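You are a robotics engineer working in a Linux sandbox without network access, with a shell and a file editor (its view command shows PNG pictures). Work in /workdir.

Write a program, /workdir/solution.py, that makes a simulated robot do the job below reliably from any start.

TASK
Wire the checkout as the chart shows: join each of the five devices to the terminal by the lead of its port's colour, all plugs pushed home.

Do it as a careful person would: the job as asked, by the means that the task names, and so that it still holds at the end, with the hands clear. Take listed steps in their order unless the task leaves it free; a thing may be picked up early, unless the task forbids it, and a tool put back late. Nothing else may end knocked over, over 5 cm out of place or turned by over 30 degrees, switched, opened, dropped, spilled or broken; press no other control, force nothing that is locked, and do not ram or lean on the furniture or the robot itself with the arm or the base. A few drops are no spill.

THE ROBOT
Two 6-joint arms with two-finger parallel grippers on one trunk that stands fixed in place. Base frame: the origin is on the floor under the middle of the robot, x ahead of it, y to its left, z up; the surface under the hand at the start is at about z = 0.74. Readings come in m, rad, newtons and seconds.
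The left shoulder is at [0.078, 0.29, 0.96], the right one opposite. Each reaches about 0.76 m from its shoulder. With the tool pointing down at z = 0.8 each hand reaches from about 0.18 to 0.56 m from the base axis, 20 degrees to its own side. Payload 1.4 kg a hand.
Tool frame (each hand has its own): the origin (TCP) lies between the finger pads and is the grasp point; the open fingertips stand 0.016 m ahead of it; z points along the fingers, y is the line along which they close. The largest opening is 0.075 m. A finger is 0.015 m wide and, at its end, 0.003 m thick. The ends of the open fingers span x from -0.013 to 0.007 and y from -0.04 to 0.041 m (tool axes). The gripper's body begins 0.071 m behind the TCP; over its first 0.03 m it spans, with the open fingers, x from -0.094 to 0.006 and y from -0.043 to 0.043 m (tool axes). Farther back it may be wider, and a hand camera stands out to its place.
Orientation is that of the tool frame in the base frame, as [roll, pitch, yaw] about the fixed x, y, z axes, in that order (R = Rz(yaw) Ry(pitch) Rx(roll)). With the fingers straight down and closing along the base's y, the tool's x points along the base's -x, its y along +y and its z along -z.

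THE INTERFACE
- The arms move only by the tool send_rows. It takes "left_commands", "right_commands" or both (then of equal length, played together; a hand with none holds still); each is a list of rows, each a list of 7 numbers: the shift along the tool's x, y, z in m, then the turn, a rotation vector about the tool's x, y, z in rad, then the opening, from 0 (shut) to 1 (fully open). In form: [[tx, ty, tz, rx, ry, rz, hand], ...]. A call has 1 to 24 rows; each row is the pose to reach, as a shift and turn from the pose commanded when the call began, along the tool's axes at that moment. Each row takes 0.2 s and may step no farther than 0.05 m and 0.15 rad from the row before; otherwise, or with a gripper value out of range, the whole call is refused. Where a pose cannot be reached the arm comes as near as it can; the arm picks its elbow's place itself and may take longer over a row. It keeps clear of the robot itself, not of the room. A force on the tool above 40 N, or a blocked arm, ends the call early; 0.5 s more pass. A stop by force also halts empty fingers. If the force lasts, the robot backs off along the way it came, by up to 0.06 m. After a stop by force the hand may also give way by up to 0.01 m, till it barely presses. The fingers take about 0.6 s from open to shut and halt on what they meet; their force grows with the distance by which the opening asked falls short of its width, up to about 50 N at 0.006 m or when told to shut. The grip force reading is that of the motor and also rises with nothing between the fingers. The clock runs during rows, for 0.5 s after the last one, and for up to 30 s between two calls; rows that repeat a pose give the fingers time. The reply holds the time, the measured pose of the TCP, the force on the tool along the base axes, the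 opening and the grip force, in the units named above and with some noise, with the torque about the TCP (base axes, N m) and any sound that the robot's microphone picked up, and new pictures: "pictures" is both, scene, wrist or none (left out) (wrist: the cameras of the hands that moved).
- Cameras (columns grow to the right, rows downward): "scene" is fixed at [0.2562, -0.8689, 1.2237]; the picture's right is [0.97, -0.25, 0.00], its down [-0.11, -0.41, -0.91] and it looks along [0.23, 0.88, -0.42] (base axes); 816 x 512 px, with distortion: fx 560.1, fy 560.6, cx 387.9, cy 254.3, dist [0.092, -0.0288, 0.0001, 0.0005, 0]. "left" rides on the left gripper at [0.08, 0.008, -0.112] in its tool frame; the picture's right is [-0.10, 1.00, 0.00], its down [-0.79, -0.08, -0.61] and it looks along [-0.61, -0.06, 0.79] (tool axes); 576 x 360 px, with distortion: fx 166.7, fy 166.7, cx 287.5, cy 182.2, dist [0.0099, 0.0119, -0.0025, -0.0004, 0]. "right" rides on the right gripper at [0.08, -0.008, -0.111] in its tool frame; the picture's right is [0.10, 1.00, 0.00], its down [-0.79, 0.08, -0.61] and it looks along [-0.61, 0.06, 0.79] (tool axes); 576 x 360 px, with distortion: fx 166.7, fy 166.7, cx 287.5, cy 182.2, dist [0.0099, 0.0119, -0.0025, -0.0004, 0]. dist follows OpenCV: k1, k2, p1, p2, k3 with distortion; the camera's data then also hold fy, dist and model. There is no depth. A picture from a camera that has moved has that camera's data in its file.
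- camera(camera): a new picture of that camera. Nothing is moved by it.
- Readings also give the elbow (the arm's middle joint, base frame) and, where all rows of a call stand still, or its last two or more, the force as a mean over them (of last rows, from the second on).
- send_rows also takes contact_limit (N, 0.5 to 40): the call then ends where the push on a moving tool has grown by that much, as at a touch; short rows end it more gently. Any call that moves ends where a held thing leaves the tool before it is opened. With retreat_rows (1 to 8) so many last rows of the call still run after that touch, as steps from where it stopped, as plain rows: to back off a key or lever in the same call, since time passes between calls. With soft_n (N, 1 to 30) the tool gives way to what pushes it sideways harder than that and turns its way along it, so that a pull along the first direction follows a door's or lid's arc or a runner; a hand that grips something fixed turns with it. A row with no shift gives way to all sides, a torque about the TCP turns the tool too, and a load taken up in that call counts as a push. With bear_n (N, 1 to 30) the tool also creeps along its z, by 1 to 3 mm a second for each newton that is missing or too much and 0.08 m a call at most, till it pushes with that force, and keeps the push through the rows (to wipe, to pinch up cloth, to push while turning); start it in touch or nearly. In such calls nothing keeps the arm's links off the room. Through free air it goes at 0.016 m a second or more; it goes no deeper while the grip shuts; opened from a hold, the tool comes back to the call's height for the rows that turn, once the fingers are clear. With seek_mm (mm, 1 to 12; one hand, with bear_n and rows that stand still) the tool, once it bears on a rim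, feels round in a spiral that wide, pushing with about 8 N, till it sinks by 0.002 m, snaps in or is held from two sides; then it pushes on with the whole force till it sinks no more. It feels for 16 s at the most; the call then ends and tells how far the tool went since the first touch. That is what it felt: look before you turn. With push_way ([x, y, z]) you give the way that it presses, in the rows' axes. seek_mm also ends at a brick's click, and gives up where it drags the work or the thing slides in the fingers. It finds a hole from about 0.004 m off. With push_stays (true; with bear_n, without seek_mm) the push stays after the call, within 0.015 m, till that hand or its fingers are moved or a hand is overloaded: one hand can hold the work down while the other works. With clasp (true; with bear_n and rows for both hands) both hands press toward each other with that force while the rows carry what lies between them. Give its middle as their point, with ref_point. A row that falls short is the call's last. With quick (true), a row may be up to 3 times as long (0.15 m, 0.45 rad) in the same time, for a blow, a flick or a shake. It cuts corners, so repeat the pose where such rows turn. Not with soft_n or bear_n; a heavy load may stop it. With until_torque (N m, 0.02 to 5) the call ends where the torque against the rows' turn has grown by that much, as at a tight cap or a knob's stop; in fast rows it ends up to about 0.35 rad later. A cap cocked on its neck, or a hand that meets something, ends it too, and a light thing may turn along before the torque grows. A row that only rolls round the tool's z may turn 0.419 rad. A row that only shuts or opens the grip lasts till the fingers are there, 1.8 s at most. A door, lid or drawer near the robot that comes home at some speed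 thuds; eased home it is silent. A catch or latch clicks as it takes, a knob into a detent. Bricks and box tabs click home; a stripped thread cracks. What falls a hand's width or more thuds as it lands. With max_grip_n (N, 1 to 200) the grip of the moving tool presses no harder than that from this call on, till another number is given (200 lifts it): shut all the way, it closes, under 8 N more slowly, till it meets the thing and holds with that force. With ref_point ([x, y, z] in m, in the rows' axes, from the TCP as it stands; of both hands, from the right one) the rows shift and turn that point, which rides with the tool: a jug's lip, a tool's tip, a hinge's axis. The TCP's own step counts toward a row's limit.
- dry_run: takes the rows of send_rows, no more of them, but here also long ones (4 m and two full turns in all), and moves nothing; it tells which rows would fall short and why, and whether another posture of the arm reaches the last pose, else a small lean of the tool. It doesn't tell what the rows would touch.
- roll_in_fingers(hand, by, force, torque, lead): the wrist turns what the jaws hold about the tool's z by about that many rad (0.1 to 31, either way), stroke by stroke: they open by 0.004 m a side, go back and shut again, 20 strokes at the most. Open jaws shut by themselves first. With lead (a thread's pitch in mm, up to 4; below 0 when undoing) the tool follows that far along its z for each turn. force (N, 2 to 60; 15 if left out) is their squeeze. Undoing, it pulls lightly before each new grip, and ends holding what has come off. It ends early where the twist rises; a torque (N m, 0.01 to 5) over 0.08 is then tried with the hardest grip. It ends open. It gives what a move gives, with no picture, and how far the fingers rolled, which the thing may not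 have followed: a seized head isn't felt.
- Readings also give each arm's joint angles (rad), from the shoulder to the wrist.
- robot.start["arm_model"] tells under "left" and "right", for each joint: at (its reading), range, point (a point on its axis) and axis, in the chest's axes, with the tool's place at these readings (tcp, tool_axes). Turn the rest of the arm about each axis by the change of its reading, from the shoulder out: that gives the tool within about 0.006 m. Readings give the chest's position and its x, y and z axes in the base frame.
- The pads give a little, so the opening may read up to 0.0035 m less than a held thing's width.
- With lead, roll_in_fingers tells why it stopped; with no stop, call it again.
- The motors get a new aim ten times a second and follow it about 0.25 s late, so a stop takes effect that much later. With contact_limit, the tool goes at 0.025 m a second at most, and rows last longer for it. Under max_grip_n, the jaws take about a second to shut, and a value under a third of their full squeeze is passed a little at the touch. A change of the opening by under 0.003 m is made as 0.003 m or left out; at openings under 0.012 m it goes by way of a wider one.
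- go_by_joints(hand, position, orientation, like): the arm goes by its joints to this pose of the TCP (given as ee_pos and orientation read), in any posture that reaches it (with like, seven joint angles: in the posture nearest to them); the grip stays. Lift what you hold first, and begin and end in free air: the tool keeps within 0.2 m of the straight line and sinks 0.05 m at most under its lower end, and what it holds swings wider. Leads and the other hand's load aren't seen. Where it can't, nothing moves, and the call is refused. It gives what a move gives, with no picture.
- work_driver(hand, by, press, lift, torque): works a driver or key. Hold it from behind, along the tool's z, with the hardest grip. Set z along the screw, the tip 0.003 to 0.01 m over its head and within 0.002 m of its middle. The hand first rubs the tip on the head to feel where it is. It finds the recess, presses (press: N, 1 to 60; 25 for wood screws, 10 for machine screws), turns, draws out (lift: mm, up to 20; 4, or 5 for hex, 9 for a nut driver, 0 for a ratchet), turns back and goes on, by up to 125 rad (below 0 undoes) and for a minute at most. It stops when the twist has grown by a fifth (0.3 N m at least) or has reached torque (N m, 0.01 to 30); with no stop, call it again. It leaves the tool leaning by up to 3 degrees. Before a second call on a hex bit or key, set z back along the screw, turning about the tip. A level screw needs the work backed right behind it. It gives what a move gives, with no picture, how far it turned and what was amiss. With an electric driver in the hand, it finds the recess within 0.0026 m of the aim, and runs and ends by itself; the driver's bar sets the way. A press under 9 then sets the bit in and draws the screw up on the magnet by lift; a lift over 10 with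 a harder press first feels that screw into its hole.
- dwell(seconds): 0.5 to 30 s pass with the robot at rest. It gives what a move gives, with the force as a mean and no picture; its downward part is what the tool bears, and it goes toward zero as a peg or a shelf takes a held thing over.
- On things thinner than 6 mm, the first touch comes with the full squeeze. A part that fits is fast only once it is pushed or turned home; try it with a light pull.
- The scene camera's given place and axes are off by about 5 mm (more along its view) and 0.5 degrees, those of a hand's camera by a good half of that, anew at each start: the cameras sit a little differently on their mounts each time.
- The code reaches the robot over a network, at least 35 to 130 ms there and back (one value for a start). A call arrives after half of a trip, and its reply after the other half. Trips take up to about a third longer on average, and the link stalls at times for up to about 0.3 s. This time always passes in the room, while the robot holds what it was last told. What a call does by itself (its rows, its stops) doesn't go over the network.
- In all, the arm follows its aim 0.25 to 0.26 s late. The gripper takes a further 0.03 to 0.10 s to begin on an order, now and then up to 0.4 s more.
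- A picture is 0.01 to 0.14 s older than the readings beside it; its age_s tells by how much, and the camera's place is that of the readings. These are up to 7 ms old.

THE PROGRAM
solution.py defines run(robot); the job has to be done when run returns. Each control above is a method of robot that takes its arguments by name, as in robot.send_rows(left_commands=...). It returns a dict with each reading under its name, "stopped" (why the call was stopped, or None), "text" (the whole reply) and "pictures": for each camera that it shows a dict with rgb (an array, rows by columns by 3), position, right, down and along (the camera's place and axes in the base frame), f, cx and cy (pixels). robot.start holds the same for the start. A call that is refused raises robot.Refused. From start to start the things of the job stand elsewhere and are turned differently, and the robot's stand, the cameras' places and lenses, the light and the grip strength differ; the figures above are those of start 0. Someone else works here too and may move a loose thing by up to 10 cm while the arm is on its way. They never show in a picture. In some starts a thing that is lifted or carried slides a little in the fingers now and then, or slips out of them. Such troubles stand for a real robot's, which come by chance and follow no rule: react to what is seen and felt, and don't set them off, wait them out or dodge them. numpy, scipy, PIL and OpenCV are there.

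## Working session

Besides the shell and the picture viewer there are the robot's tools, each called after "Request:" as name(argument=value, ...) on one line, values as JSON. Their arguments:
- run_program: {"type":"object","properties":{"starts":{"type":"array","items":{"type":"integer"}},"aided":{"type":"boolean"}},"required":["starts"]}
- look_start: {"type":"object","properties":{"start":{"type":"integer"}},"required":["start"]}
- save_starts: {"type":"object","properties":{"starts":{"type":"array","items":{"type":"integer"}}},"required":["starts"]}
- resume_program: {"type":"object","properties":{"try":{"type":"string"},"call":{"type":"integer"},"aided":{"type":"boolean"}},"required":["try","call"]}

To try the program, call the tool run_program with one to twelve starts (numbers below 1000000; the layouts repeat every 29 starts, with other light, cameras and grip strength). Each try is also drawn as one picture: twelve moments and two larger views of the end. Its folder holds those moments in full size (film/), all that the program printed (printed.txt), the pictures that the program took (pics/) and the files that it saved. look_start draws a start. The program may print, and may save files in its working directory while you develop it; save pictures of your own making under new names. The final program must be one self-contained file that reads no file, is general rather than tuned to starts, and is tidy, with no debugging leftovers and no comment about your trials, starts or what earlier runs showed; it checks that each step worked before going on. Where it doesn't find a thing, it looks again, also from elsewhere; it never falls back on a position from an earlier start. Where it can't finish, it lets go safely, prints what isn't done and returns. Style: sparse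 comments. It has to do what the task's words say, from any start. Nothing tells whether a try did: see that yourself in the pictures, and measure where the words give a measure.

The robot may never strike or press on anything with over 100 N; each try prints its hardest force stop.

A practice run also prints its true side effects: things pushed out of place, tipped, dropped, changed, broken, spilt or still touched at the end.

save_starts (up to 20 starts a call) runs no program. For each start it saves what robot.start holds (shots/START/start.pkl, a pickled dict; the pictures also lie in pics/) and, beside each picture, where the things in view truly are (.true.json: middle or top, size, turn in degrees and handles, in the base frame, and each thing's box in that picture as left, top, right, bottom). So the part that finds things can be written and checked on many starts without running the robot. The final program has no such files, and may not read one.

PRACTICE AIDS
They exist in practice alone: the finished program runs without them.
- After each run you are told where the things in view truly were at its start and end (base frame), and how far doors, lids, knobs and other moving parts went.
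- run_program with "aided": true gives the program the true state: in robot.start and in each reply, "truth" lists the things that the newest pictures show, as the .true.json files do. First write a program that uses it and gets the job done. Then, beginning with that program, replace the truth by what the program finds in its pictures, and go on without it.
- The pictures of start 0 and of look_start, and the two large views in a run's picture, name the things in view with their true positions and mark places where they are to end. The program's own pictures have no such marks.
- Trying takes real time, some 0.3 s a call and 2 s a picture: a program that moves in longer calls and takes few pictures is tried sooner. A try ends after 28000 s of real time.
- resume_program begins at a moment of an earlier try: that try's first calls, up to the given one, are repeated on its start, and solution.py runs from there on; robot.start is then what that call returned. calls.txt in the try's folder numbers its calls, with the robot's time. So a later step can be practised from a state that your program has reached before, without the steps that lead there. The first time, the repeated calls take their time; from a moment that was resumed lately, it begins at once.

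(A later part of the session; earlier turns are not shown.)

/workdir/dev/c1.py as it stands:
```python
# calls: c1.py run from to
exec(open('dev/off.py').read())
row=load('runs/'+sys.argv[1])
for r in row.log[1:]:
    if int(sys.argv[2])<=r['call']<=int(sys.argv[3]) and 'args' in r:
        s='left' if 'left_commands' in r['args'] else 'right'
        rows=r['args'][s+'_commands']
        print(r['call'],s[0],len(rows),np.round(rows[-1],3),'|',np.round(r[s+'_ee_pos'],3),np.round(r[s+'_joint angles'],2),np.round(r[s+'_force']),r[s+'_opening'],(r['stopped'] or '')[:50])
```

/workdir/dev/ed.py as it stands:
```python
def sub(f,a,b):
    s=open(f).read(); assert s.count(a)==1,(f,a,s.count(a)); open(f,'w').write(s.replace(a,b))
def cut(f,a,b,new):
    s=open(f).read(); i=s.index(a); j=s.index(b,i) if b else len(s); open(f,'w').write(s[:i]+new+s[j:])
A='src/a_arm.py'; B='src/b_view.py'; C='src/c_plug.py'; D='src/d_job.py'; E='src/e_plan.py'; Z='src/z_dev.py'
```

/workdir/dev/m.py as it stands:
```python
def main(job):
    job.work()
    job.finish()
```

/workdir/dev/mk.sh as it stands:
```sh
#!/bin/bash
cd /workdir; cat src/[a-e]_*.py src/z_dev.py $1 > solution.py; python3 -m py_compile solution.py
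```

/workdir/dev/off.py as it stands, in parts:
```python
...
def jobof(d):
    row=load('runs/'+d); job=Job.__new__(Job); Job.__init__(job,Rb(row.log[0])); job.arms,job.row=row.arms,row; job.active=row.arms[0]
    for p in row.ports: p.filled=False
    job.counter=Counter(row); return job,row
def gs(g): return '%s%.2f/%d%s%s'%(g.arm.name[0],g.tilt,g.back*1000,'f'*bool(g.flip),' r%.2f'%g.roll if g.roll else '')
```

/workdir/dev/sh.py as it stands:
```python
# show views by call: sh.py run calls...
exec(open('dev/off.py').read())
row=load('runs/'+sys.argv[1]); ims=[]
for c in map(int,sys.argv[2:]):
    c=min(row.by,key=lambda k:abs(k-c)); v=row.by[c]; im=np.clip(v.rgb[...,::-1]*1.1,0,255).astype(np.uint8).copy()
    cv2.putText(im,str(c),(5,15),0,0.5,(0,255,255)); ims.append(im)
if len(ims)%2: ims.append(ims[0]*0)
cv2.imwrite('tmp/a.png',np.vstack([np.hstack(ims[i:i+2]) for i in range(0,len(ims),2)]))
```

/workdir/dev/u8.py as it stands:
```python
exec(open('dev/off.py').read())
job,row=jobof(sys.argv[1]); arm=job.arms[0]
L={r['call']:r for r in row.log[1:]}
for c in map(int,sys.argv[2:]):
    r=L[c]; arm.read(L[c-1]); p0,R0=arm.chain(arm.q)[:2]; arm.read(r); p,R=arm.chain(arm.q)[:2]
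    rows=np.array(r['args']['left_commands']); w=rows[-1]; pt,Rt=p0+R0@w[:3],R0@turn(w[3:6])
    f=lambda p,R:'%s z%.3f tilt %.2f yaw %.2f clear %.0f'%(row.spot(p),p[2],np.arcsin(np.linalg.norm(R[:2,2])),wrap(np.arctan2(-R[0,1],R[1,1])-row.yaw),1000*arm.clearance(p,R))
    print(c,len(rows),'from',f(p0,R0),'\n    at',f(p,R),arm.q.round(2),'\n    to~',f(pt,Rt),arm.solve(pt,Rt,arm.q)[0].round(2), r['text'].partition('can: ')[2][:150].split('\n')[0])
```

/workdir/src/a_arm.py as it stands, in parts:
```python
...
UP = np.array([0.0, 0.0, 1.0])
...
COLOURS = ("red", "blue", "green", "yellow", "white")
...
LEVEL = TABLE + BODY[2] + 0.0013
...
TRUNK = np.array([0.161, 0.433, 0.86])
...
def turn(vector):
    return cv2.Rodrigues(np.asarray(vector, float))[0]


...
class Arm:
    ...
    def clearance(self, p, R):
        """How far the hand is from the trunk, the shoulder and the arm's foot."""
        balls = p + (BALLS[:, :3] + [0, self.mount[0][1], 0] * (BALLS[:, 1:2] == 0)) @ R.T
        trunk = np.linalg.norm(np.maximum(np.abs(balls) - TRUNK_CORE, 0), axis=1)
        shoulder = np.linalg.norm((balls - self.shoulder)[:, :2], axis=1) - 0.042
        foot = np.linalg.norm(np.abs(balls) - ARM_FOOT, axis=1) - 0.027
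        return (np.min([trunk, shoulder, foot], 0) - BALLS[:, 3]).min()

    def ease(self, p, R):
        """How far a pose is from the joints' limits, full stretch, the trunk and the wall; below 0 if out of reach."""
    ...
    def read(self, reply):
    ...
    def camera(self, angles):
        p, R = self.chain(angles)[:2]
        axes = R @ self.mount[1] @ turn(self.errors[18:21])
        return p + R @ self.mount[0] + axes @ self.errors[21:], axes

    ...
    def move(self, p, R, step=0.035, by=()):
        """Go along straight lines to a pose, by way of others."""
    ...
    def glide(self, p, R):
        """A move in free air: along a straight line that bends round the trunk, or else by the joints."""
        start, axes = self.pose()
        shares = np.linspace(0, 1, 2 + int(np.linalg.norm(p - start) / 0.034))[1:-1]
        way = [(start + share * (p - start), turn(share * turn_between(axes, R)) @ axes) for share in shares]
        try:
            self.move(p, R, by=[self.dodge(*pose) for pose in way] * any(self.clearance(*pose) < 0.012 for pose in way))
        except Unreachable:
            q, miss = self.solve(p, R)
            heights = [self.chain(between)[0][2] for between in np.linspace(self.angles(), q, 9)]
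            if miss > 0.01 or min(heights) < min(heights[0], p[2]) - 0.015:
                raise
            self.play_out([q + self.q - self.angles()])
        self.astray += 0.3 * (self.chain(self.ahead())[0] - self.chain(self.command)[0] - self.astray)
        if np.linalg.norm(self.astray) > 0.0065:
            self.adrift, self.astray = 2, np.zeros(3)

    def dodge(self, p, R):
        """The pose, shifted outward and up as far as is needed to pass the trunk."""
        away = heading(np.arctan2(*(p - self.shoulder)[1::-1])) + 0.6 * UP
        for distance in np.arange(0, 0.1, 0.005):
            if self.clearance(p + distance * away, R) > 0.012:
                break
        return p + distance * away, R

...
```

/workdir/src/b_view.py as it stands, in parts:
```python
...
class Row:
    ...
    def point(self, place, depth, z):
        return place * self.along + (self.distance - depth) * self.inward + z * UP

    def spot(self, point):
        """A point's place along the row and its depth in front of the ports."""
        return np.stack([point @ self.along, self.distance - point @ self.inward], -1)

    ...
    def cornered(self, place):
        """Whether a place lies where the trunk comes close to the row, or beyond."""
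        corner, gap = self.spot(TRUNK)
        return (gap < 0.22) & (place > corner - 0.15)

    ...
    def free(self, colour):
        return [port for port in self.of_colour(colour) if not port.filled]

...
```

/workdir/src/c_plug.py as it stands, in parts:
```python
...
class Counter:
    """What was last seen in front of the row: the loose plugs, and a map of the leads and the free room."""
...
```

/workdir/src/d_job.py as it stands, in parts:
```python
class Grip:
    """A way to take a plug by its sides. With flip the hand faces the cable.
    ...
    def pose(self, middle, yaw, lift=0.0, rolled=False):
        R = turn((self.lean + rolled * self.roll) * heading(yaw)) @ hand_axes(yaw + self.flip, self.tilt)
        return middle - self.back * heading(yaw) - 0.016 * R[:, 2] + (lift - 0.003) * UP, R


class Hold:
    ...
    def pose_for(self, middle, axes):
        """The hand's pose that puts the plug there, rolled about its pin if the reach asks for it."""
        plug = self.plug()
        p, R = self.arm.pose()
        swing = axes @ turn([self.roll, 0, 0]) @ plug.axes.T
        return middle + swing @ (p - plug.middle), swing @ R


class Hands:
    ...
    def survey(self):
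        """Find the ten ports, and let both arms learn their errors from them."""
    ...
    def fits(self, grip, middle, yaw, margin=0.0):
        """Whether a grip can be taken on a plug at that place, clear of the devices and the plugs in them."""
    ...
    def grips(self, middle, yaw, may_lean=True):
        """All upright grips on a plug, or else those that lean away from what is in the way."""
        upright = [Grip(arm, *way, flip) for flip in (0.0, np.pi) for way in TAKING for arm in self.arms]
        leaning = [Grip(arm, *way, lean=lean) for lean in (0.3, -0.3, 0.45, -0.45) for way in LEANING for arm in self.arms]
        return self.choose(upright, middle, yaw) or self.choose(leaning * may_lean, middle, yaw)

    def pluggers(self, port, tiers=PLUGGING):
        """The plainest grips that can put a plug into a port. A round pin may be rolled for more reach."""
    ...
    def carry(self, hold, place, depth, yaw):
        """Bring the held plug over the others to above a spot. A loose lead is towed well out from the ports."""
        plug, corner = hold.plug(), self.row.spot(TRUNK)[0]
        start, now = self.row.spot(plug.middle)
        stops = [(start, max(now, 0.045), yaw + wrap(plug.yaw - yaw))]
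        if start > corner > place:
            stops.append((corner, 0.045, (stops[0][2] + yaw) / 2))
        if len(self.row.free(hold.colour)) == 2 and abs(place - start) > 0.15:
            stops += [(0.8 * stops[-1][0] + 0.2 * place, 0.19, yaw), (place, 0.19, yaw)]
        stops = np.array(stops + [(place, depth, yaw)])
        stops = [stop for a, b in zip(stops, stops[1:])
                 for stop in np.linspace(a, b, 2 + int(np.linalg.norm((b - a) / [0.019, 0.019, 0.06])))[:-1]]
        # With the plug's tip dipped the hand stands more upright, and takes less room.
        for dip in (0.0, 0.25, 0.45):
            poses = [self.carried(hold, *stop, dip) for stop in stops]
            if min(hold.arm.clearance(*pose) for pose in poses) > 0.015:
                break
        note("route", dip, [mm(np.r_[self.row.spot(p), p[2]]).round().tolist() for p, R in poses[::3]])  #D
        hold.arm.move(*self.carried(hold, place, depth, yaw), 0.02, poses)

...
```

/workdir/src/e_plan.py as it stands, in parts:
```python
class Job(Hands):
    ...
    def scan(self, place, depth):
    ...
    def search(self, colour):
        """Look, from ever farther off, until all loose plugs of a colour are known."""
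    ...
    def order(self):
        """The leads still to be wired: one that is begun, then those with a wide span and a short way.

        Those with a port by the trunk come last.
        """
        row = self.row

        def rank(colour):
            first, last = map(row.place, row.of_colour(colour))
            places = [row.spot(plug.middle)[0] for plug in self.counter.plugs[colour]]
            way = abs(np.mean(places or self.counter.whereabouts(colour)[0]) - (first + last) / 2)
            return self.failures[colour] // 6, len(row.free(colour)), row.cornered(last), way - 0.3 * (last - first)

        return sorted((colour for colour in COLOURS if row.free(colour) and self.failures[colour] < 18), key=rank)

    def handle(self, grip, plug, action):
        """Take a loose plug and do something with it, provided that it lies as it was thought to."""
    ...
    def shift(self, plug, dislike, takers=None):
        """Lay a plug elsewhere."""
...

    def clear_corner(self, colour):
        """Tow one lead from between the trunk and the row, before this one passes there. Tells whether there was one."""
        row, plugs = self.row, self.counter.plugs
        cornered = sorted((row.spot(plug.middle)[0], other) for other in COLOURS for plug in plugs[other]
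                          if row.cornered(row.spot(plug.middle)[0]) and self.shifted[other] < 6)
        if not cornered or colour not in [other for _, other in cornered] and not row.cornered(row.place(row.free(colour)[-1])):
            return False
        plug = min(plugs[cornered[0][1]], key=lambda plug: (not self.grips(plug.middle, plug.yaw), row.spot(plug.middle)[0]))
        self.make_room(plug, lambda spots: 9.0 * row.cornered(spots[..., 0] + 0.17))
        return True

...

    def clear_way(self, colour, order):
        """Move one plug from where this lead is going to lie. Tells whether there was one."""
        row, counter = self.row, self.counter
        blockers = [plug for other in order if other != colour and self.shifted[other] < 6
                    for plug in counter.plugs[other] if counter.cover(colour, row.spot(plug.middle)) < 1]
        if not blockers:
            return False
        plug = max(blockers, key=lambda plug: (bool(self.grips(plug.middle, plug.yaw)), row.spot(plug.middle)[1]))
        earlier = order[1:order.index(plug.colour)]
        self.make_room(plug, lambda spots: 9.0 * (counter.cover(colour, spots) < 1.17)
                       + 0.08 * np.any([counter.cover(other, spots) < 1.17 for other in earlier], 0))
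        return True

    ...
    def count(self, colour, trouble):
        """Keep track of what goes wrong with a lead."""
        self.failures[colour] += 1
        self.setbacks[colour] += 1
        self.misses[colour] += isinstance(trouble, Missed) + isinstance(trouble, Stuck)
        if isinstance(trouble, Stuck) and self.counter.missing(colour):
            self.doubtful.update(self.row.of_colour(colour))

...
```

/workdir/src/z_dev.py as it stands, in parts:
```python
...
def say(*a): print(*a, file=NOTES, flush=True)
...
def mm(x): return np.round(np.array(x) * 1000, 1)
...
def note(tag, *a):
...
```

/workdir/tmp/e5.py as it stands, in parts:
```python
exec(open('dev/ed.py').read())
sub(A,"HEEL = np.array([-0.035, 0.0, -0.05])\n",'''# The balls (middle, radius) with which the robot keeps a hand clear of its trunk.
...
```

```bash
cd /workdir; awk '$1>=300 && $1<=800' runs/041_start82/notes.txt | grep "====\|  end\|hold\|check\|heard\|seat\|taken" | cut -c1-140 | head -60; tail -22 runs/041_start82/notes.txt | grep "seat\|TROU" | cut -c1-120
```

```text
302 ==== shift green [333.1  35.7] 5 left 0.6 l -> (array([-197.6,  112. ]), 0) t 397.9
314 hold true 0 moved [ 1.7 -0.5  0. ] [-0.  -0.  -0.4] tip [ 1.7 -0.7  0. ] score 0.44 from tcp [ 11.    3.8 -13.7] pitch 0.0
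331 ==== shift blue [-134.   128.4] 4 left 0.6  -> (array([-245.6,  144. ]), 0) t 441.6
343 hold true -5 moved [-0.3 -0.1  0. ] [ 0.  -0.  -0.1] tip [-0.3 -0.2  0. ] score 0.91 from tcp [  9.5  -0.1 -10.7] pitch 0.0
357 ==== shift green [-110.3  251.2] 76 right 0.6  -> (array([-117.6,  112. ]), 0) t 472.0
371 hold true 0 moved [1.  1.6 0. ] [-0.  -0.  -0.2] tip [1.  1.5 0. ] score 0.80 from tcp [  9.7   1.7 -10.3] pitch 0.0
389 ==== wire green [-124.9  126.2] -15 left 0.6  -> -95.7 t 520.1
401 hold true 5 moved [1.9 0.4 0. ] [ 0.  -0.  -0.2] tip [1.9 0.3 0. ] score 0.52 from tcp [ 10.6   0.4 -14.2] pitch 0.0
403 check true 4 moved [ 0.1 -0.1  0.2] [-0. -0. -0.] tip [ 0.1 -0.1  0.2] score 0.56 from tcp [ 10.7   0.3 -14. ] pitch -0.6
420   end [11.6 -0.4  2.1] [-1.6  0.9 -0.3] [415. 292. 781.] 134.0 93
441   end [5.5 0.9 0.3] [-1.   0.5 -0.5] [418. 296. 773.] 134.0 94
467   end [5.1 1.  0. ] [-1.2  0.6 -0.5] [417. 296. 772.] 134.0 96
487   end [ 2.6  0.8 -0.1] [-1.1  0.6 -0.5] [416. 294. 770.] 134.0 99
503 ==== shift blue [-227.4  118.6] -1 left 0.6  -> (array([-261.6,  112. ]), 0) t 670.8
515 hold true 3 moved [ 2.3 -0.1  0. ] [ 0.   0.  -0.1] tip [ 2.3 -0.2  0. ] score 0.41 from tcp [ 13.8  -0.6 -23.2] pitch -0.0
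530 ==== wire green [-184.6  128.9] -12 left 0.6  -> -95.8 t 701.8
543 hold true 11 moved [-1.6  0.5 -0. ] [ 0.  -0.  -0.5] tip [-1.6  0.2  0. ] score 0.53 from tcp [  8.3   0.5 -11.3] pitch 0.0
553 hold true 9 moved [0.  0.3 0. ] [ 0.   0.  -0.2] tip [-0.   0.2 -0. ] score 0.23 from tcp [ 14.1   0.4 -10.8] pitch -0.0
555 check true 9 moved [0.1 0.3 0.3] [ 0.  0. -0.] tip [0.1 0.3 0.3] score 0.30 from tcp [ 14.2   0.7 -10.5] pitch -0.7
555 taken askew
572   end [-0.5 -1.6  1.9] [-1.4  0.6 -0.8] [412. 288. 778.] 135.0 89
589   end [-1.7  2.1  0.8] [-1.4  1.1 -0.8] [409. 291. 777.] 135.0 88
605   end [-1.6  0.1 -1.6] [-1.1  1.  -0.8] [410. 289. 774.] 135.0 89
622   end [-1.5  1.3 -1. ] [-1.4  0.8 -0.7] [410. 290. 775.] 135.0 89
638 ==== shift blue [-222.7  132.2] 12 left 0.6  -> (array([-293.6,  128. ]), 0) t 828.6
651 hold true 0 moved [ 0.9  0.1 -0. ] [-0.   0.  -0.2] tip [ 0.9  0.  -0. ] score 0.67 from tcp [  9.3   0.1 -13.1] pitch -0.0
664 ==== wire green [-164.   183.2] 4 left 0.6  -> -96.0 t 858.7
676 hold true 8 moved [-0. -0.  0.] [-0.  -0.  -0.1] tip [-0.  -0.1  0. ] score 0.39 from tcp [  8.4  -0.1 -14.2] pitch 0.0
686 hold true 7 moved [-3.  -0.1  0. ] [0.  0.  0.1] tip [-3.  -0.1  0. ] score 0.55 from tcp [  7.6  -0.4 -12.5] pitch -0.0
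688 check true 6 moved [-0.1  0.4 -0.1] [-0. -0. -0.] tip [-0.1  0.4 -0.1] score 0.60 from tcp [  7.6   0.  -12.5] pitch -0.7
705   end [4.3 0.9 1.4] [-1.2  0.7 -0.2] [413. 292. 779.] 135.0 95
725   end [ 5.7  0.3 -2.8] [-1.3  0.3 -0.4] [417. 296. 772.] 134.0 94
748    ['heard: snap']
749   end [8.9 0.5 0.1] [-1.2  0.1 -0.1] [420. 298. 773.] 135.0 92
754 ==== wire green [-193.6  148.1] -16 left 0.6  -> -205.1 t 980.1
766 hold true -2 moved [ 3.1 -0.5  0. ] [-0. -0.  0.] tip [ 3.1 -0.5  0. ] score 0.48 from tcp [ 13.3  -0.5 -12.7] pitch 0.0
775 hold true 0 moved [-0.  -0.7 -0. ] [-0.   0.  -0.1] tip [-0.  -0.7 -0. ] score 0.38 from tcp [ 10.6  -0.7 -11.2] pitch -0.0
777 check true 0 moved [-0.3  0.7 -0.8] [ 0.  0. -0.] tip [-0.3  0.7 -0.8] score 0.76 from tcp [ 10.3  -0.  -12. ] pitch -0.3
794    ['heard: snap']
795   end [14.6 -0.5 -0.3] [-0.9 -0.9  0.1] [498. 222. 774.] 135.0 90
798 ==== shift red [-21.3 113.2] -32 left 0.1  -> (array([-53.6,  96. ]), 0) t 1031.9
1036 seat green -96.0 [-7.4 -0.9  0. ] 0.42
1038 seat white -131.8 [-0.1 -0.5  0.1] 0.81
1038 seat green -205.0 [ 0.2  0.3 -0.1] 0.73
1040 seat yellow -285.1 [0.  0.6 0.1] 0.85
1040 TROUBLE a port is out of sight
1042 seat blue 185.3 [ 0.4 -0.2 -0.1] 0.83
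1044 seat red 83.2 [ 0.3  0.  -0. ] 0.86
1044 seat red 12.1 [ 0.2 -0.2 -0. ] 0.67
1046 seat blue -24.0 [ 0.  -0.1 -0.2] 0.86
1046 seat yellow -59.8 [-0.2 -0.7 -0.1] 0.86
1046 seat green -96.0 [-0.7 -0.9  0.1] 0.38
1048 seat white -131.8 [-0.1 -0.5  0. ] 0.81
1048 seat green -205.0 [ 0.2  0.2 -0.1] 0.71
1050 seat yellow -285.1 [-0.   0.8  0.1] 0.76
1050 seat white -365.3 [-0.4 -0.2 -0.1] 0.65
```

```bash
cd /workdir; grep " plugs " runs/041_start82/notes.txt | awk '$1>240 && $1<400 {print $1}' | tr '\n' ' '; python3 dev/sh.py 041_start82 258 285 329 331 357 389 503 1045
```

```text
285 302 329 331 357 389 
```

View /workdir/tmp/a.png

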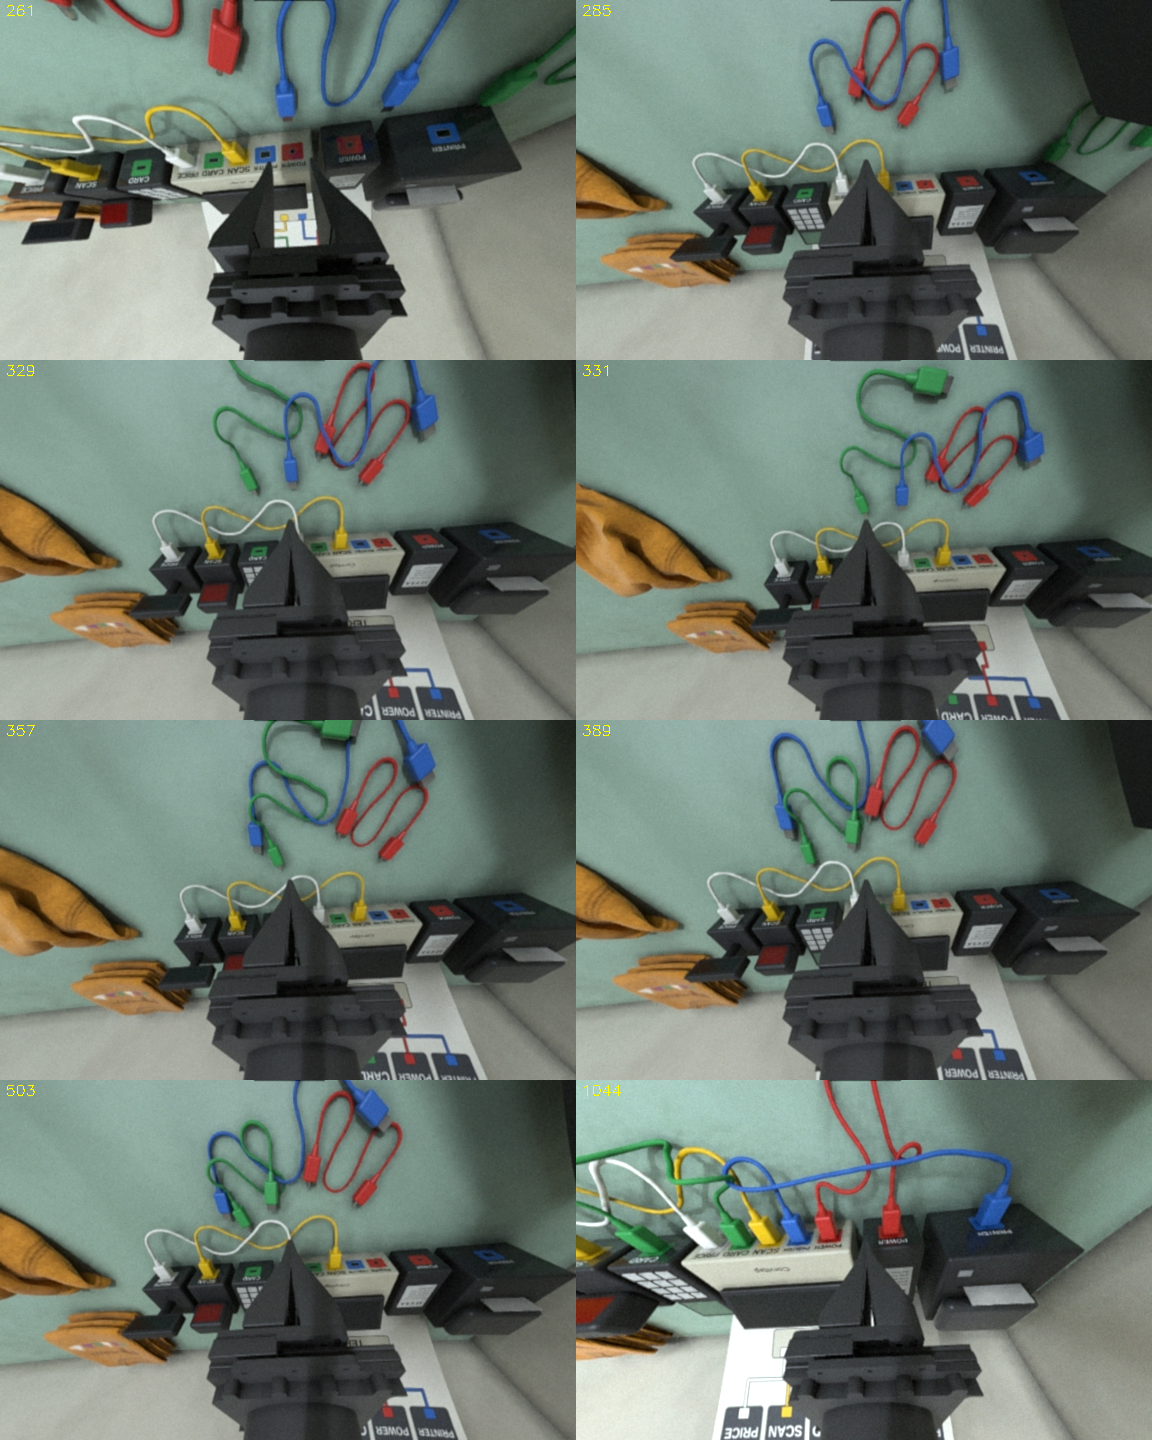

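```bash
cd /workdir; python3 dev/c1.py 041_start36 414 421 | cut -c1-150; awk '$1>=462 && $1<=481 || $1>=621 && $1<=660' runs/041_start53/notes.txt | grep "shut\|low\|====" | cut -c1-120; python3 dev/sh.py 041_start36 410 415 497 545; cp tmp/a.png tmp/b.png; python3 dev/sh.py 041_start53 387 390 462 478 621 634; python3 -c "
import cv2,numpy as np
cv2.imwrite('tmp/a.png',np.vstack([cv2.imread('tmp/b.png'),cv2.imread('tmp/a.png')]))"
```

```text
414 l 2 [ 0.026  0.003  0.034 -0.024  0.003 -0.013  0.427] | [0.358 0.291 0.791] [0.22 0.29 0.   2.37 0.31 2.16 1.28] [0. 0. 3.] 0.032 
415 l 1 [0.    0.    0.    0.    0.    0.    0.427] | [0.358 0.291 0.791] [0.22 0.29 0.   2.37 0.31 2.16 1.28] [1. 1. 2.] 0.032 
416 l 1 [ 0.004 -0.     0.006 -0.008  0.004 -0.007  0.427] | [0.356 0.292 0.784] [0.22 0.31 0.   2.37 0.29 2.16 1.29] [-1.  1.  2.] 0.032 
417 l 1 [ 0.004 -0.002  0.006 -0.001  0.001 -0.006  0.427] | [0.358 0.291 0.777] [0.22 0.34 0.   2.37 0.27 2.16 1.3 ] [-1.  0.  2.] 0.032 
418 l 1 [ 0.003 -0.001  0.006  0.003  0.001 -0.002  0.427] | [0.358 0.292 0.772] [0.22 0.36 0.   2.37 0.25 2.16 1.3 ] [-1.  0.  5.] 0.032 
419 l 1 [ 0.003 -0.     0.005  0.005  0.001 -0.003  0.427] | [0.358 0.292 0.771] [0.22 0.36 0.   2.37 0.24 2.16 1.29] [-2.  0. 11.] 0.032 
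420 l 3 [-0.005 -0.001 -0.009 -0.003  0.001  0.008  0.36 ] | [0.357 0.293 0.772] [0.22 0.36 0.   2.37 0.25 2.17 1.29] [-1. -0.  1.] 0.0272 
421 l 4 [-0.017 -0.    -0.025  0.    -0.    -0.     0.36 ] | [0.356 0.294 0.797] [0.22 0.28 0.   2.34 0.37 2.17 1.29] [-1. -1. -5.] 0.0272 
462 ==== shift green [-247.1  140.9] 89 left 0.6 f -> (array([-288.9,  192. ]), 0) t 603.8
467 low [0.4498 0.1015 0.7491] 140.7 0.62
478 shut [ 1.8 -1.6  1.6] 0.0152 lift 0.003
621 ==== shift green [-165.1  126.3] 65 left 0.6 f -> (array([-288.9,  192. ]), 0) t 835.6
627 low [0.4003 0.1735 0.7491] 111.3 0.53
634 shut [-1.  -0.3 -0.5] 0.0152 lift 0.003
643 ==== shift green [-161.9  129.8] 70 left 0.6 f -> (array([-288.9,  192. ]), 0) t 875.7
648 low [0.3955 0.1751 0.7491] 112.6 0.55
655 shut [0.1 0.2 0.6] 0.0152 lift 0.003
```

View /workdir/tmp/a.png

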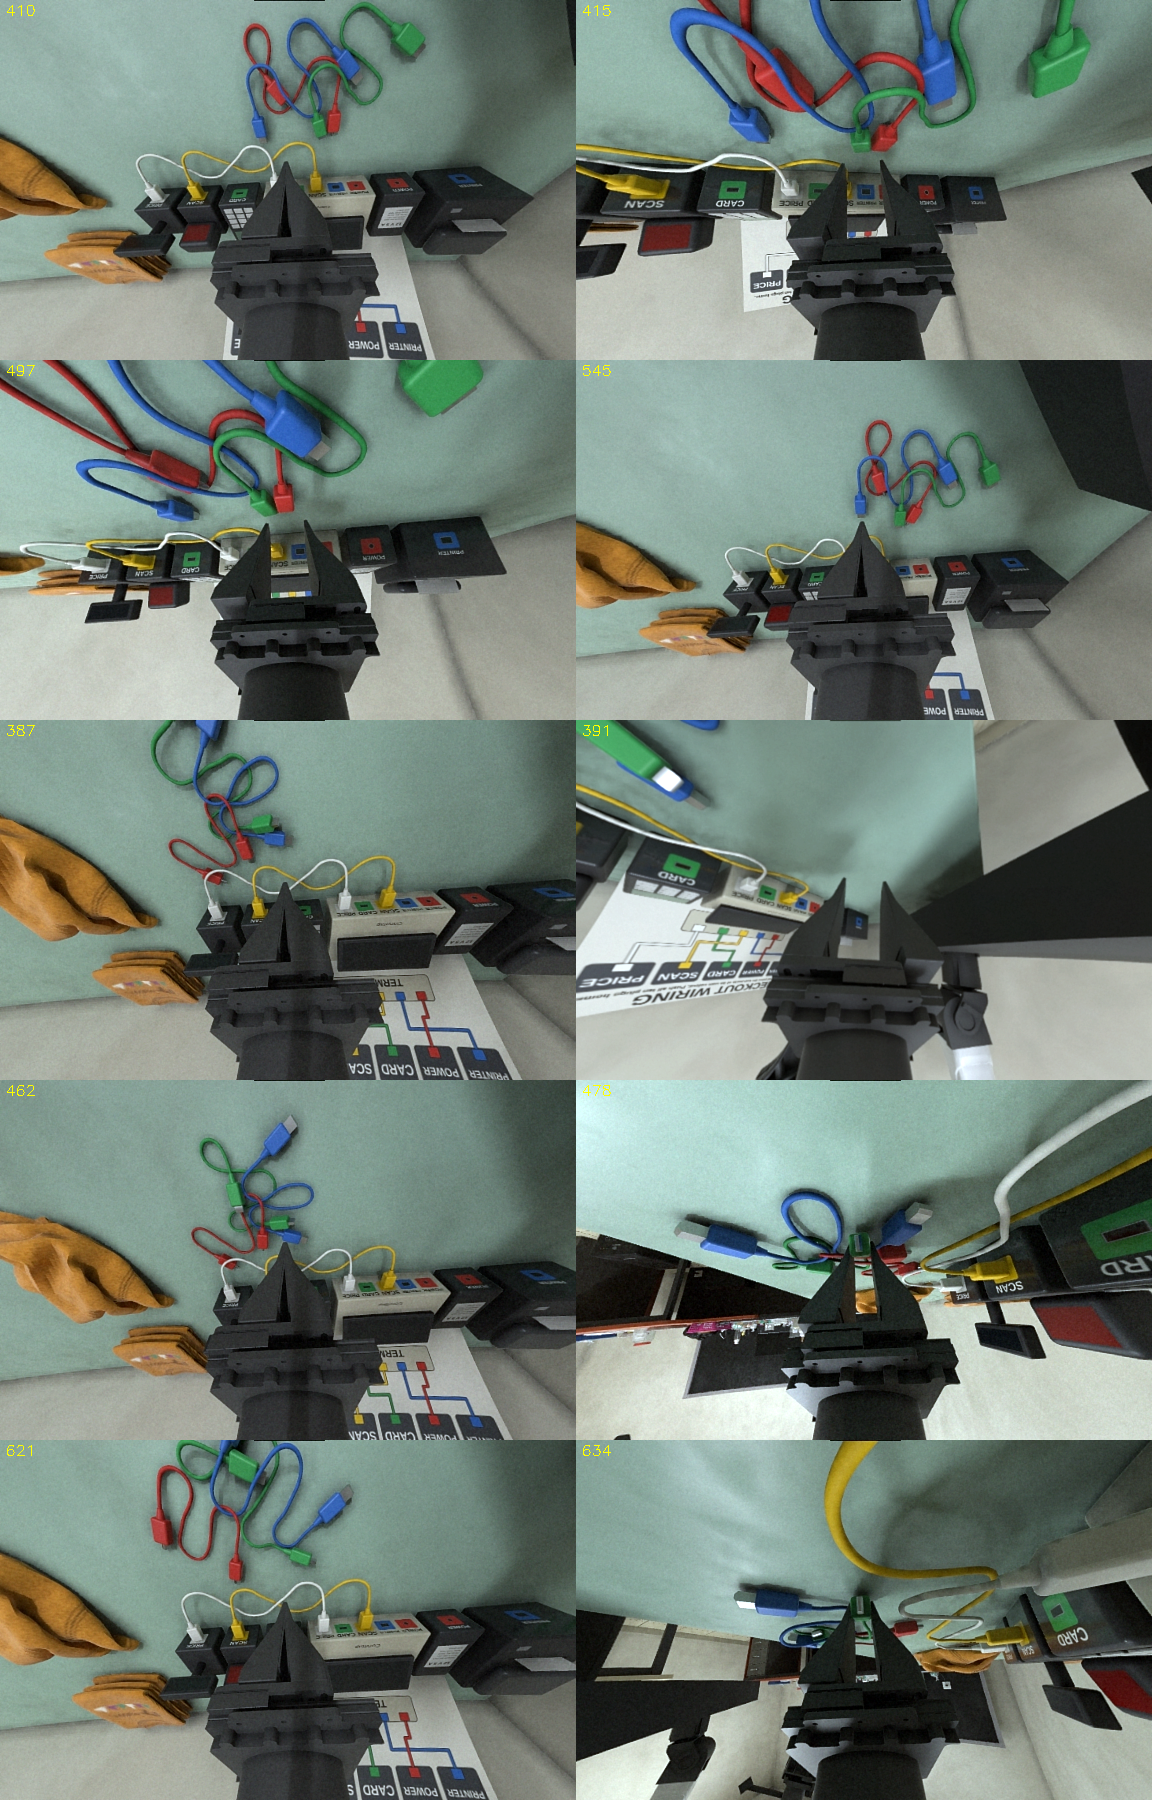

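```bash
cd /workdir; cat > tmp/q.py <<'E'
exec(open('dev/off.py').read())
for d,pl in (('041_start82',[(0.224,0.025,7),(0.119,0.053,-4),(0.333,0.036,7)]),('041_start53',[(0.226,0.025,7)]),('041_start36',[(0.198,0.097,-27),(0.301,0.05,-28),(0.142,0.046,-6)])):
    job,row=jobof(d); arm=job.arms[0]; print(d,row.spot(TRUNK))
    for s,dep,y in pl:
        m=row.point(s,dep,LEVEL); yaw=row.yaw+np.radians(y)
        print(s,dep,[gs(g)+' l%.2f'%g.lean for g in job.grips(m,yaw)][:4])
        print('   boot',[(t,b,round(arm.ease(*Grip(arm,t,b).pose(m,yaw)),2)) for t in (0.05,0.1,0.15,0.22,0.3,0.45,0.6) for b in (0.024,0.028,0.032) if job.fits(Grip(arm,t,b),m,yaw)])
E
python3 tmp/q.py
```

```text
041_start82 [0.182  0.1068]
0.224 0.025 []
   boot [(0.05, 0.024, np.float64(0.05)), (0.05, 0.028, np.float64(0.04)), (0.05, 0.032, np.float64(0.03))]
0.119 0.053 []
   boot [(0.05, 0.024, np.float64(0.03)), (0.05, 0.028, np.float64(0.03)), (0.05, 0.032, np.float64(0.03))]
0.333 0.036 ['l0.60/0 l0.30', 'l0.30/0 l0.30', 'l0.10/8 l0.30', 'l0.00/0 l0.30']
   boot []
041_start53 [0.1824 0.1064]
0.226 0.025 []
   boot [(0.05, 0.024, np.float64(0.05)), (0.05, 0.028, np.float64(0.04)), (0.05, 0.032, np.float64(0.03))]
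041_start36 [0.1937 0.1551]
0.198 0.097 ['l0.10/8 l0.00']
   boot []
0.301 0.05 ['l0.30/0 l0.00', 'l0.22/12 l0.00', 'l0.10/8 l0.00']
   boot [(0.05, 0.024, np.float64(0.42)), (0.05, 0.028, np.float64(0.38)), (0.05, 0.032, np.float64(0.35)), (0.1, 0.024, np.float64(0.37)), (0.1, 0.028, np.float64(0.33)), (0.1, 0.032, np.float64(0.29)), (0.15, 0.024, np.float64(0.31)), (0.15, 0.028, np.float64(0.28)), (0.15, 0.032, np.float64(0.24)), (0.22, 0.024, np.float64(0.19)), (0.22, 0.028, np.float64(0.14)), (0.22, 0.032, np.float64(0.1)), (0.3, 0.024, np.float64(0.02))]
0.142 0.046 ['l0.10/8 l0.00']
   boot [(0.05, 0.024, np.float64(0.21)), (0.05, 0.028, np.float64(0.17)), (0.05, 0.032, np.float64(0.14)), (0.1, 0.024, np.float64(0.07)), (0.1, 0.028, np.float64(0.03)), (0.1, 0.032, np.float64(0.0))]
```

```bash
cd /workdir; cat > dev/x11.py <<'E'
def main(job):
    row=job.row
    job.survey(); job.counter=Counter(row)
    for place in np.linspace(row.places.min() - 0.05, row.places.max() + 0.05, 5): job.scan(place,0.15)
    for c in COLOURS: job.search(c)
    def tr(c,tag):
        r=REC.camera(camera='scene')
        say('TR',tag,[(t['name'][-4:],mm(np.r_[row.spot(np.array(t['centre'])),t['centre'][2]]).round().tolist(),t.get('yaw'),t.get('tilt')) for t in r.get('truth',[]) if t['name'].startswith(c)])
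    for c,k,target in (('blue',0,-0.1),('green',-1,-0.25)):
        job.search(c)
        plug=sorted(job.counter.plugs[c],key=lambda p:row.spot(p.middle)[0])[k]
        grip=job.grips(plug.middle,plug.yaw)[0]
        def act(hold):
            s,d=row.spot(hold.plug().middle); arm=hold.arm
            def go(s,d,z,dip=0.3): arm.move(*hold.pose_for(row.point(s,d,z),turn(row.yaw*UP)@turn([0,dip,0])),0.02)
            for z in (0.80,0.84,0.88,0.92,0.96):
                go(s,0.045,z); tr(c,z)
            go(0.1,0.03,0.96); tr(c,'way')
            go(target,0.19,0.96); tr(c,'over')
            for z in (0.92,0.88,0.84,0.80,0.755):
                go(target,0.19,z,0); tr(c,z)
        try: job.handle(grip,plug,act)
        except Trouble as e: say('T',e)
        job.scan(target,0.19); tr(c,'done')
E
dev/mk.sh dev/x11.py
```

```text
(no output)
```

Request:
run_program(starts=[24], aided=true)

```text
start 24: the program ran to its end; ended at 132 s after 96 calls; force stops 0; side effects: none; picture: runs/042_start24/film.png
truly, at the start (base frame, m): blue lead middle [0.251, 0.365, 0.743]; blue plug middle [0.243, 0.429, 0.748], turned -49.0 degrees; blue plug middle [0.314, 0.348, 0.748], turned -49.0 degrees; red lead middle [0.331, 0.223, 0.743]; red plug middle [0.305, 0.283, 0.748], turned -34.0 degrees; red plug middle [0.395, 0.223, 0.748], turned -34.0 degrees; green lead middle [0.122, 0.524, 0.743]; green plug middle [0.102, 0.585, 0.748], turned -39.0 degrees; green plug middle [0.186, 0.517, 0.748], turned -39.0 degrees; yellow lead middle [0.481, -0.008, 0.743]; yellow plug middle [0.499, 0.053, 0.748], turned -74.0 degrees; yellow plug middle [0.528, -0.051, 0.748], turned -74.0 degrees; white lead middle [0.483, 0.141, 0.743]; white plug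 middle [0.454, 0.199, 0.748], turned -29.0 degrees; white plug middle [0.549, 0.147, 0.748], turned -29.0 degrees; wiring chart middle [0.584, 0.541, 0.873], turned -46.0 degrees
truly, at the end (base frame, m): blue lead middle [0.266, 0.322, 0.743]; blue plug middle [0.233, 0.364, 0.748], turned -9.0 degrees; blue plug middle [0.319, 0.344, 0.748], turned -21.0 degrees; red lead middle [0.33, 0.224, 0.743]; red plug middle [0.305, 0.282, 0.748], turned -34.0 degrees; red plug middle [0.395, 0.223, 0.748], turned -35.0 degrees; green lead middle [0.304, 0.214, 0.748]; green plug middle [0.376, 0.175, 0.752], turned 119.0 degrees; green plug middle [0.245, 0.309, 0.748], turned 176.0 degrees; yellow lead middle [0.481, -0.008, 0.743]; yellow plug middle [0.499, 0.053, 0.748], turned -74.0 degrees; yellow plug middle [0.528, -0.051, 0.748], turned -74.0 degrees; white lead middle [0.483, 0.141, 0.743]; white plug middle [0.454, 0.199, 0.748], turned -29.0 degrees; white plug middle [0.549, 0.147, 0.748], turned -29.0 degrees; orange t-shirt middle [0.756, -0.104, 0.766], its own corners (two of the hem, then the upper outer ends) [[0.749, -0.086, 0.741], [0.732, -0.151, 0.741], [0.721, -0.192, 0.745], [0.76, -0.005, 0.741]], the middle of its top edge [0.675, -0.185, 0.741], 24% lying open
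cpu 10.231143594 FILLED 0 {'red': 0, 'blue': 0, 'green': 0, 'yellow': 0, 'white': 0}
```

```bash
cd /workdir; grep " TR \|^TR\|^T \|STOP" runs/042_start24/notes.txt | sed "s/\.0//g; s/'//g" | cut -c1-170; ls runs/042_start24/pics | grep scene | tr '\n' ' '
```

```text
41   STOPPED short row 8 (row 8: the arm would meet the robots body; short by 008 m and 017 rad)
T the left arm was stopped: a pose was out of reach
TR done [(lead, [69, 94, 743], None, None), (plug, [119, 53, 748], -49, 90), (plug, [12, 63, 748], -49, 90)]
TR 0.8 [(lead, [278, 69, 766], None, None), (plug, [326, 32, 795], -49, 74), (plug, [223, 30, 748], -39, 90)]
TR 0.84 [(lead, [278, 75, 792], None, None), (plug, [327, 39, 831], -50, 71), (plug, [220, 30, 751], -39, 90)]
TR 0.88 [(lead, [302, 84, 820], None, None), (plug, [329, 35, 878], -50, 72), (plug, [269, 56, 749], -34, 90)]
TR 0.92 [(lead, [303, 86, 843], None, None), (plug, [329, 34, 917], -50, 73), (plug, [269, 55, 750], -146, 85)]
TR 0.96 [(lead, [314, 92, 873], None, None), (plug, [331, 34, 956], -50, 72), (plug, [295, 68, 755], -147, 67)]
TR way [(lead, [109, 76, 883], None, None), (plug, [106, 23, 970], -50, 74), (plug, [144, 57, 757], -130, 63)]
T the left arm cannot reach that far
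TR done [(lead, [-72, 168, 748], None, None), (plug, [-151, 146, 752], 119, 90), (plug, [36, 140, 748], 176, 90)]
000_scene.json 000_scene.png 055_scene.json 055_scene.png 086_scene.json 086_scene.png 088_scene.json 088_scene.png 090_scene.json 090_scene.png 092_scene.json 092_scene.png 094_scene.json 094_scene.png 096_scene.json 096_scene.png 115_scene.json 115_scene.png 
```

```bash
cd /workdir; cat > tmp/p.py <<'E'
exec(open('dev/ed.py').read())
cut(E,'''    def clear_corner(self''','''    def clear_way(self''','''    def in_corner(self, colour):
        places = [self.row.spot(plug.middle)[0] for plug in self.counter.plugs[colour]]
        return bool(places and self.row.cornered(min(places) + 0.05))

    def clear_corner(self, colour):
        """Tow one lead on, to free the gap between the trunk and the row for this one. Tells whether one was due.

        The leads are laid side by side, the first one farthest, so that none is drawn over another.
        """
        row = self.row
        plugs = {other: sorted(found, key=lambda plug: row.spot(plug.middle)[0])
                 for other, found in self.counter.plugs.items() if found and self.shifted[other] < 6}
        queue = sorted(plugs, key=lambda other: row.spot(plugs[other][0].middle)[0])
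        passes = row.cornered(row.place(row.free(colour)[-1]))
        while queue and not (self.in_corner(queue[-1]) and (passes or queue[-1] == colour)):
            queue.pop()
        for i, other in enumerate(queue):
            goal = np.array([row.spot(TRUNK)[0] - 0.27, 0.1])
            if other != queue[-1]:
                goal = np.array([min(row.places.min() - 0.04 + 0.155 * i, goal[0]), 0.2])
            if row.spot(plugs[other][0].middle)[0] > goal[0] + 0.06:
                plug = min(plugs[other], key=lambda plug: not self.grips(plug.middle, plug.yaw))
                self.make_room(plug, lambda spots: 3 * np.linalg.norm(spots - goal, axis=-1),
                               self.pluggers(row.free(other)[0]))
                return True
        return False

    def make_room(self, plug, dislike, takers=None):
        try:
            self.shift(plug, dislike, takers)
        except Trouble as trouble:
            note("TROUBLE", trouble)  #D
            self.count(plug.colour, trouble)

''')
sub(E,'''        Those with a port by the trunk come last.''','''        Those that lie by the trunk come later, and those with a port there last.''')
sub(E,'''            return self.failures[colour] // 6, len(row.free(colour)), row.cornered(last), way - 0.3 * (last - first)
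''','''            return (self.failures[colour] // 6, len(row.free(colour)), row.cornered(last), self.in_corner(colour),
                    way - 0.3 * (last - first))
''')
sub(D,'''            stops += [(0.8 * stops[-1][0] + 0.2 * place, 0.19, yaw), (place, 0.19, yaw)]''','''            berth = max(depth, 0.12) if self.row.cornered(start) else 0.19
            stops += [(0.8 * stops[-1][0] + 0.2 * place, berth, yaw), (place, berth, yaw)]''')
E
python3 tmp/p.py && dev/mk.sh dev/m.py; awk '$1>=38 && $1<=42' runs/042_start24/notes.txt | cut -c1-200; python3 dev/u8.py 042_start24 41 2>&1 | cut -c1-200
```

```text
38 look left 8 [-0.3 -0.2 -0.3 -0.1 -1.   2.1]
38 plugs r:(-132 89 14),(-26 110 12) b:(120 51 -3),(12 59 -11) g:(223 27 8) y:(-327 134 -30),(-421 188 -30) w:(-295 35 16),(-192 66 15)
40 look left 7 [-0.2  0.2  0.7  0.9 -1.3  1.1]
40 plugs r:(-26 110 15),(-131 88 14) b:(14 60 -5),(121 51 -3) g:(332 38 7),(224 27 8) y:(-326 134 -30),(-421 187 -29) w:(-294 35 16),(-191 66 16)
41   STOPPED short row 8 (row 8: the arm would meet the robot's body; short by 0.008 m and 0.017 rad)
41 11 from [0.2326 0.1501] z0.890 tilt 0.04 yaw -0.04 clear 13 
    at [0.1094 0.0838] z0.885 tilt 0.29 yaw -0.09 clear 7 [-0.53 -0.34  2.48  0.71  1.62  0.18] 
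    to~ [0.0172 0.0748] z0.847 tilt 0.58 yaw -0.12 clear 40 [-0.02 -0.21  2.62  0.28  1.94  0.58] row 8 (row 8: the arm would meet the robot's body; short by 0.008 m and 0.017 rad)
```

```bash
cd /workdir; cat > tmp/p.py <<'E'
exec(open('dev/ed.py').read())
sub(A,'''            self.move(p, R, by=[self.dodge(*pose) for pose in way] * any(self.clearance(*pose) < 0.012 for pose in way))''','''            self.move(p, R, by=[self.dodge(*pose) for pose in way] * any(self.clearance(*pose) < 0.022 for pose in way))''')
sub(A,'''            if self.clearance(p + distance * away, R) > 0.012:''','''            if self.clearance(p + distance * away, R) > 0.022:''')
E
python3 tmp/p.py && dev/mk.sh dev/m.py
```

```text
(no output)
```

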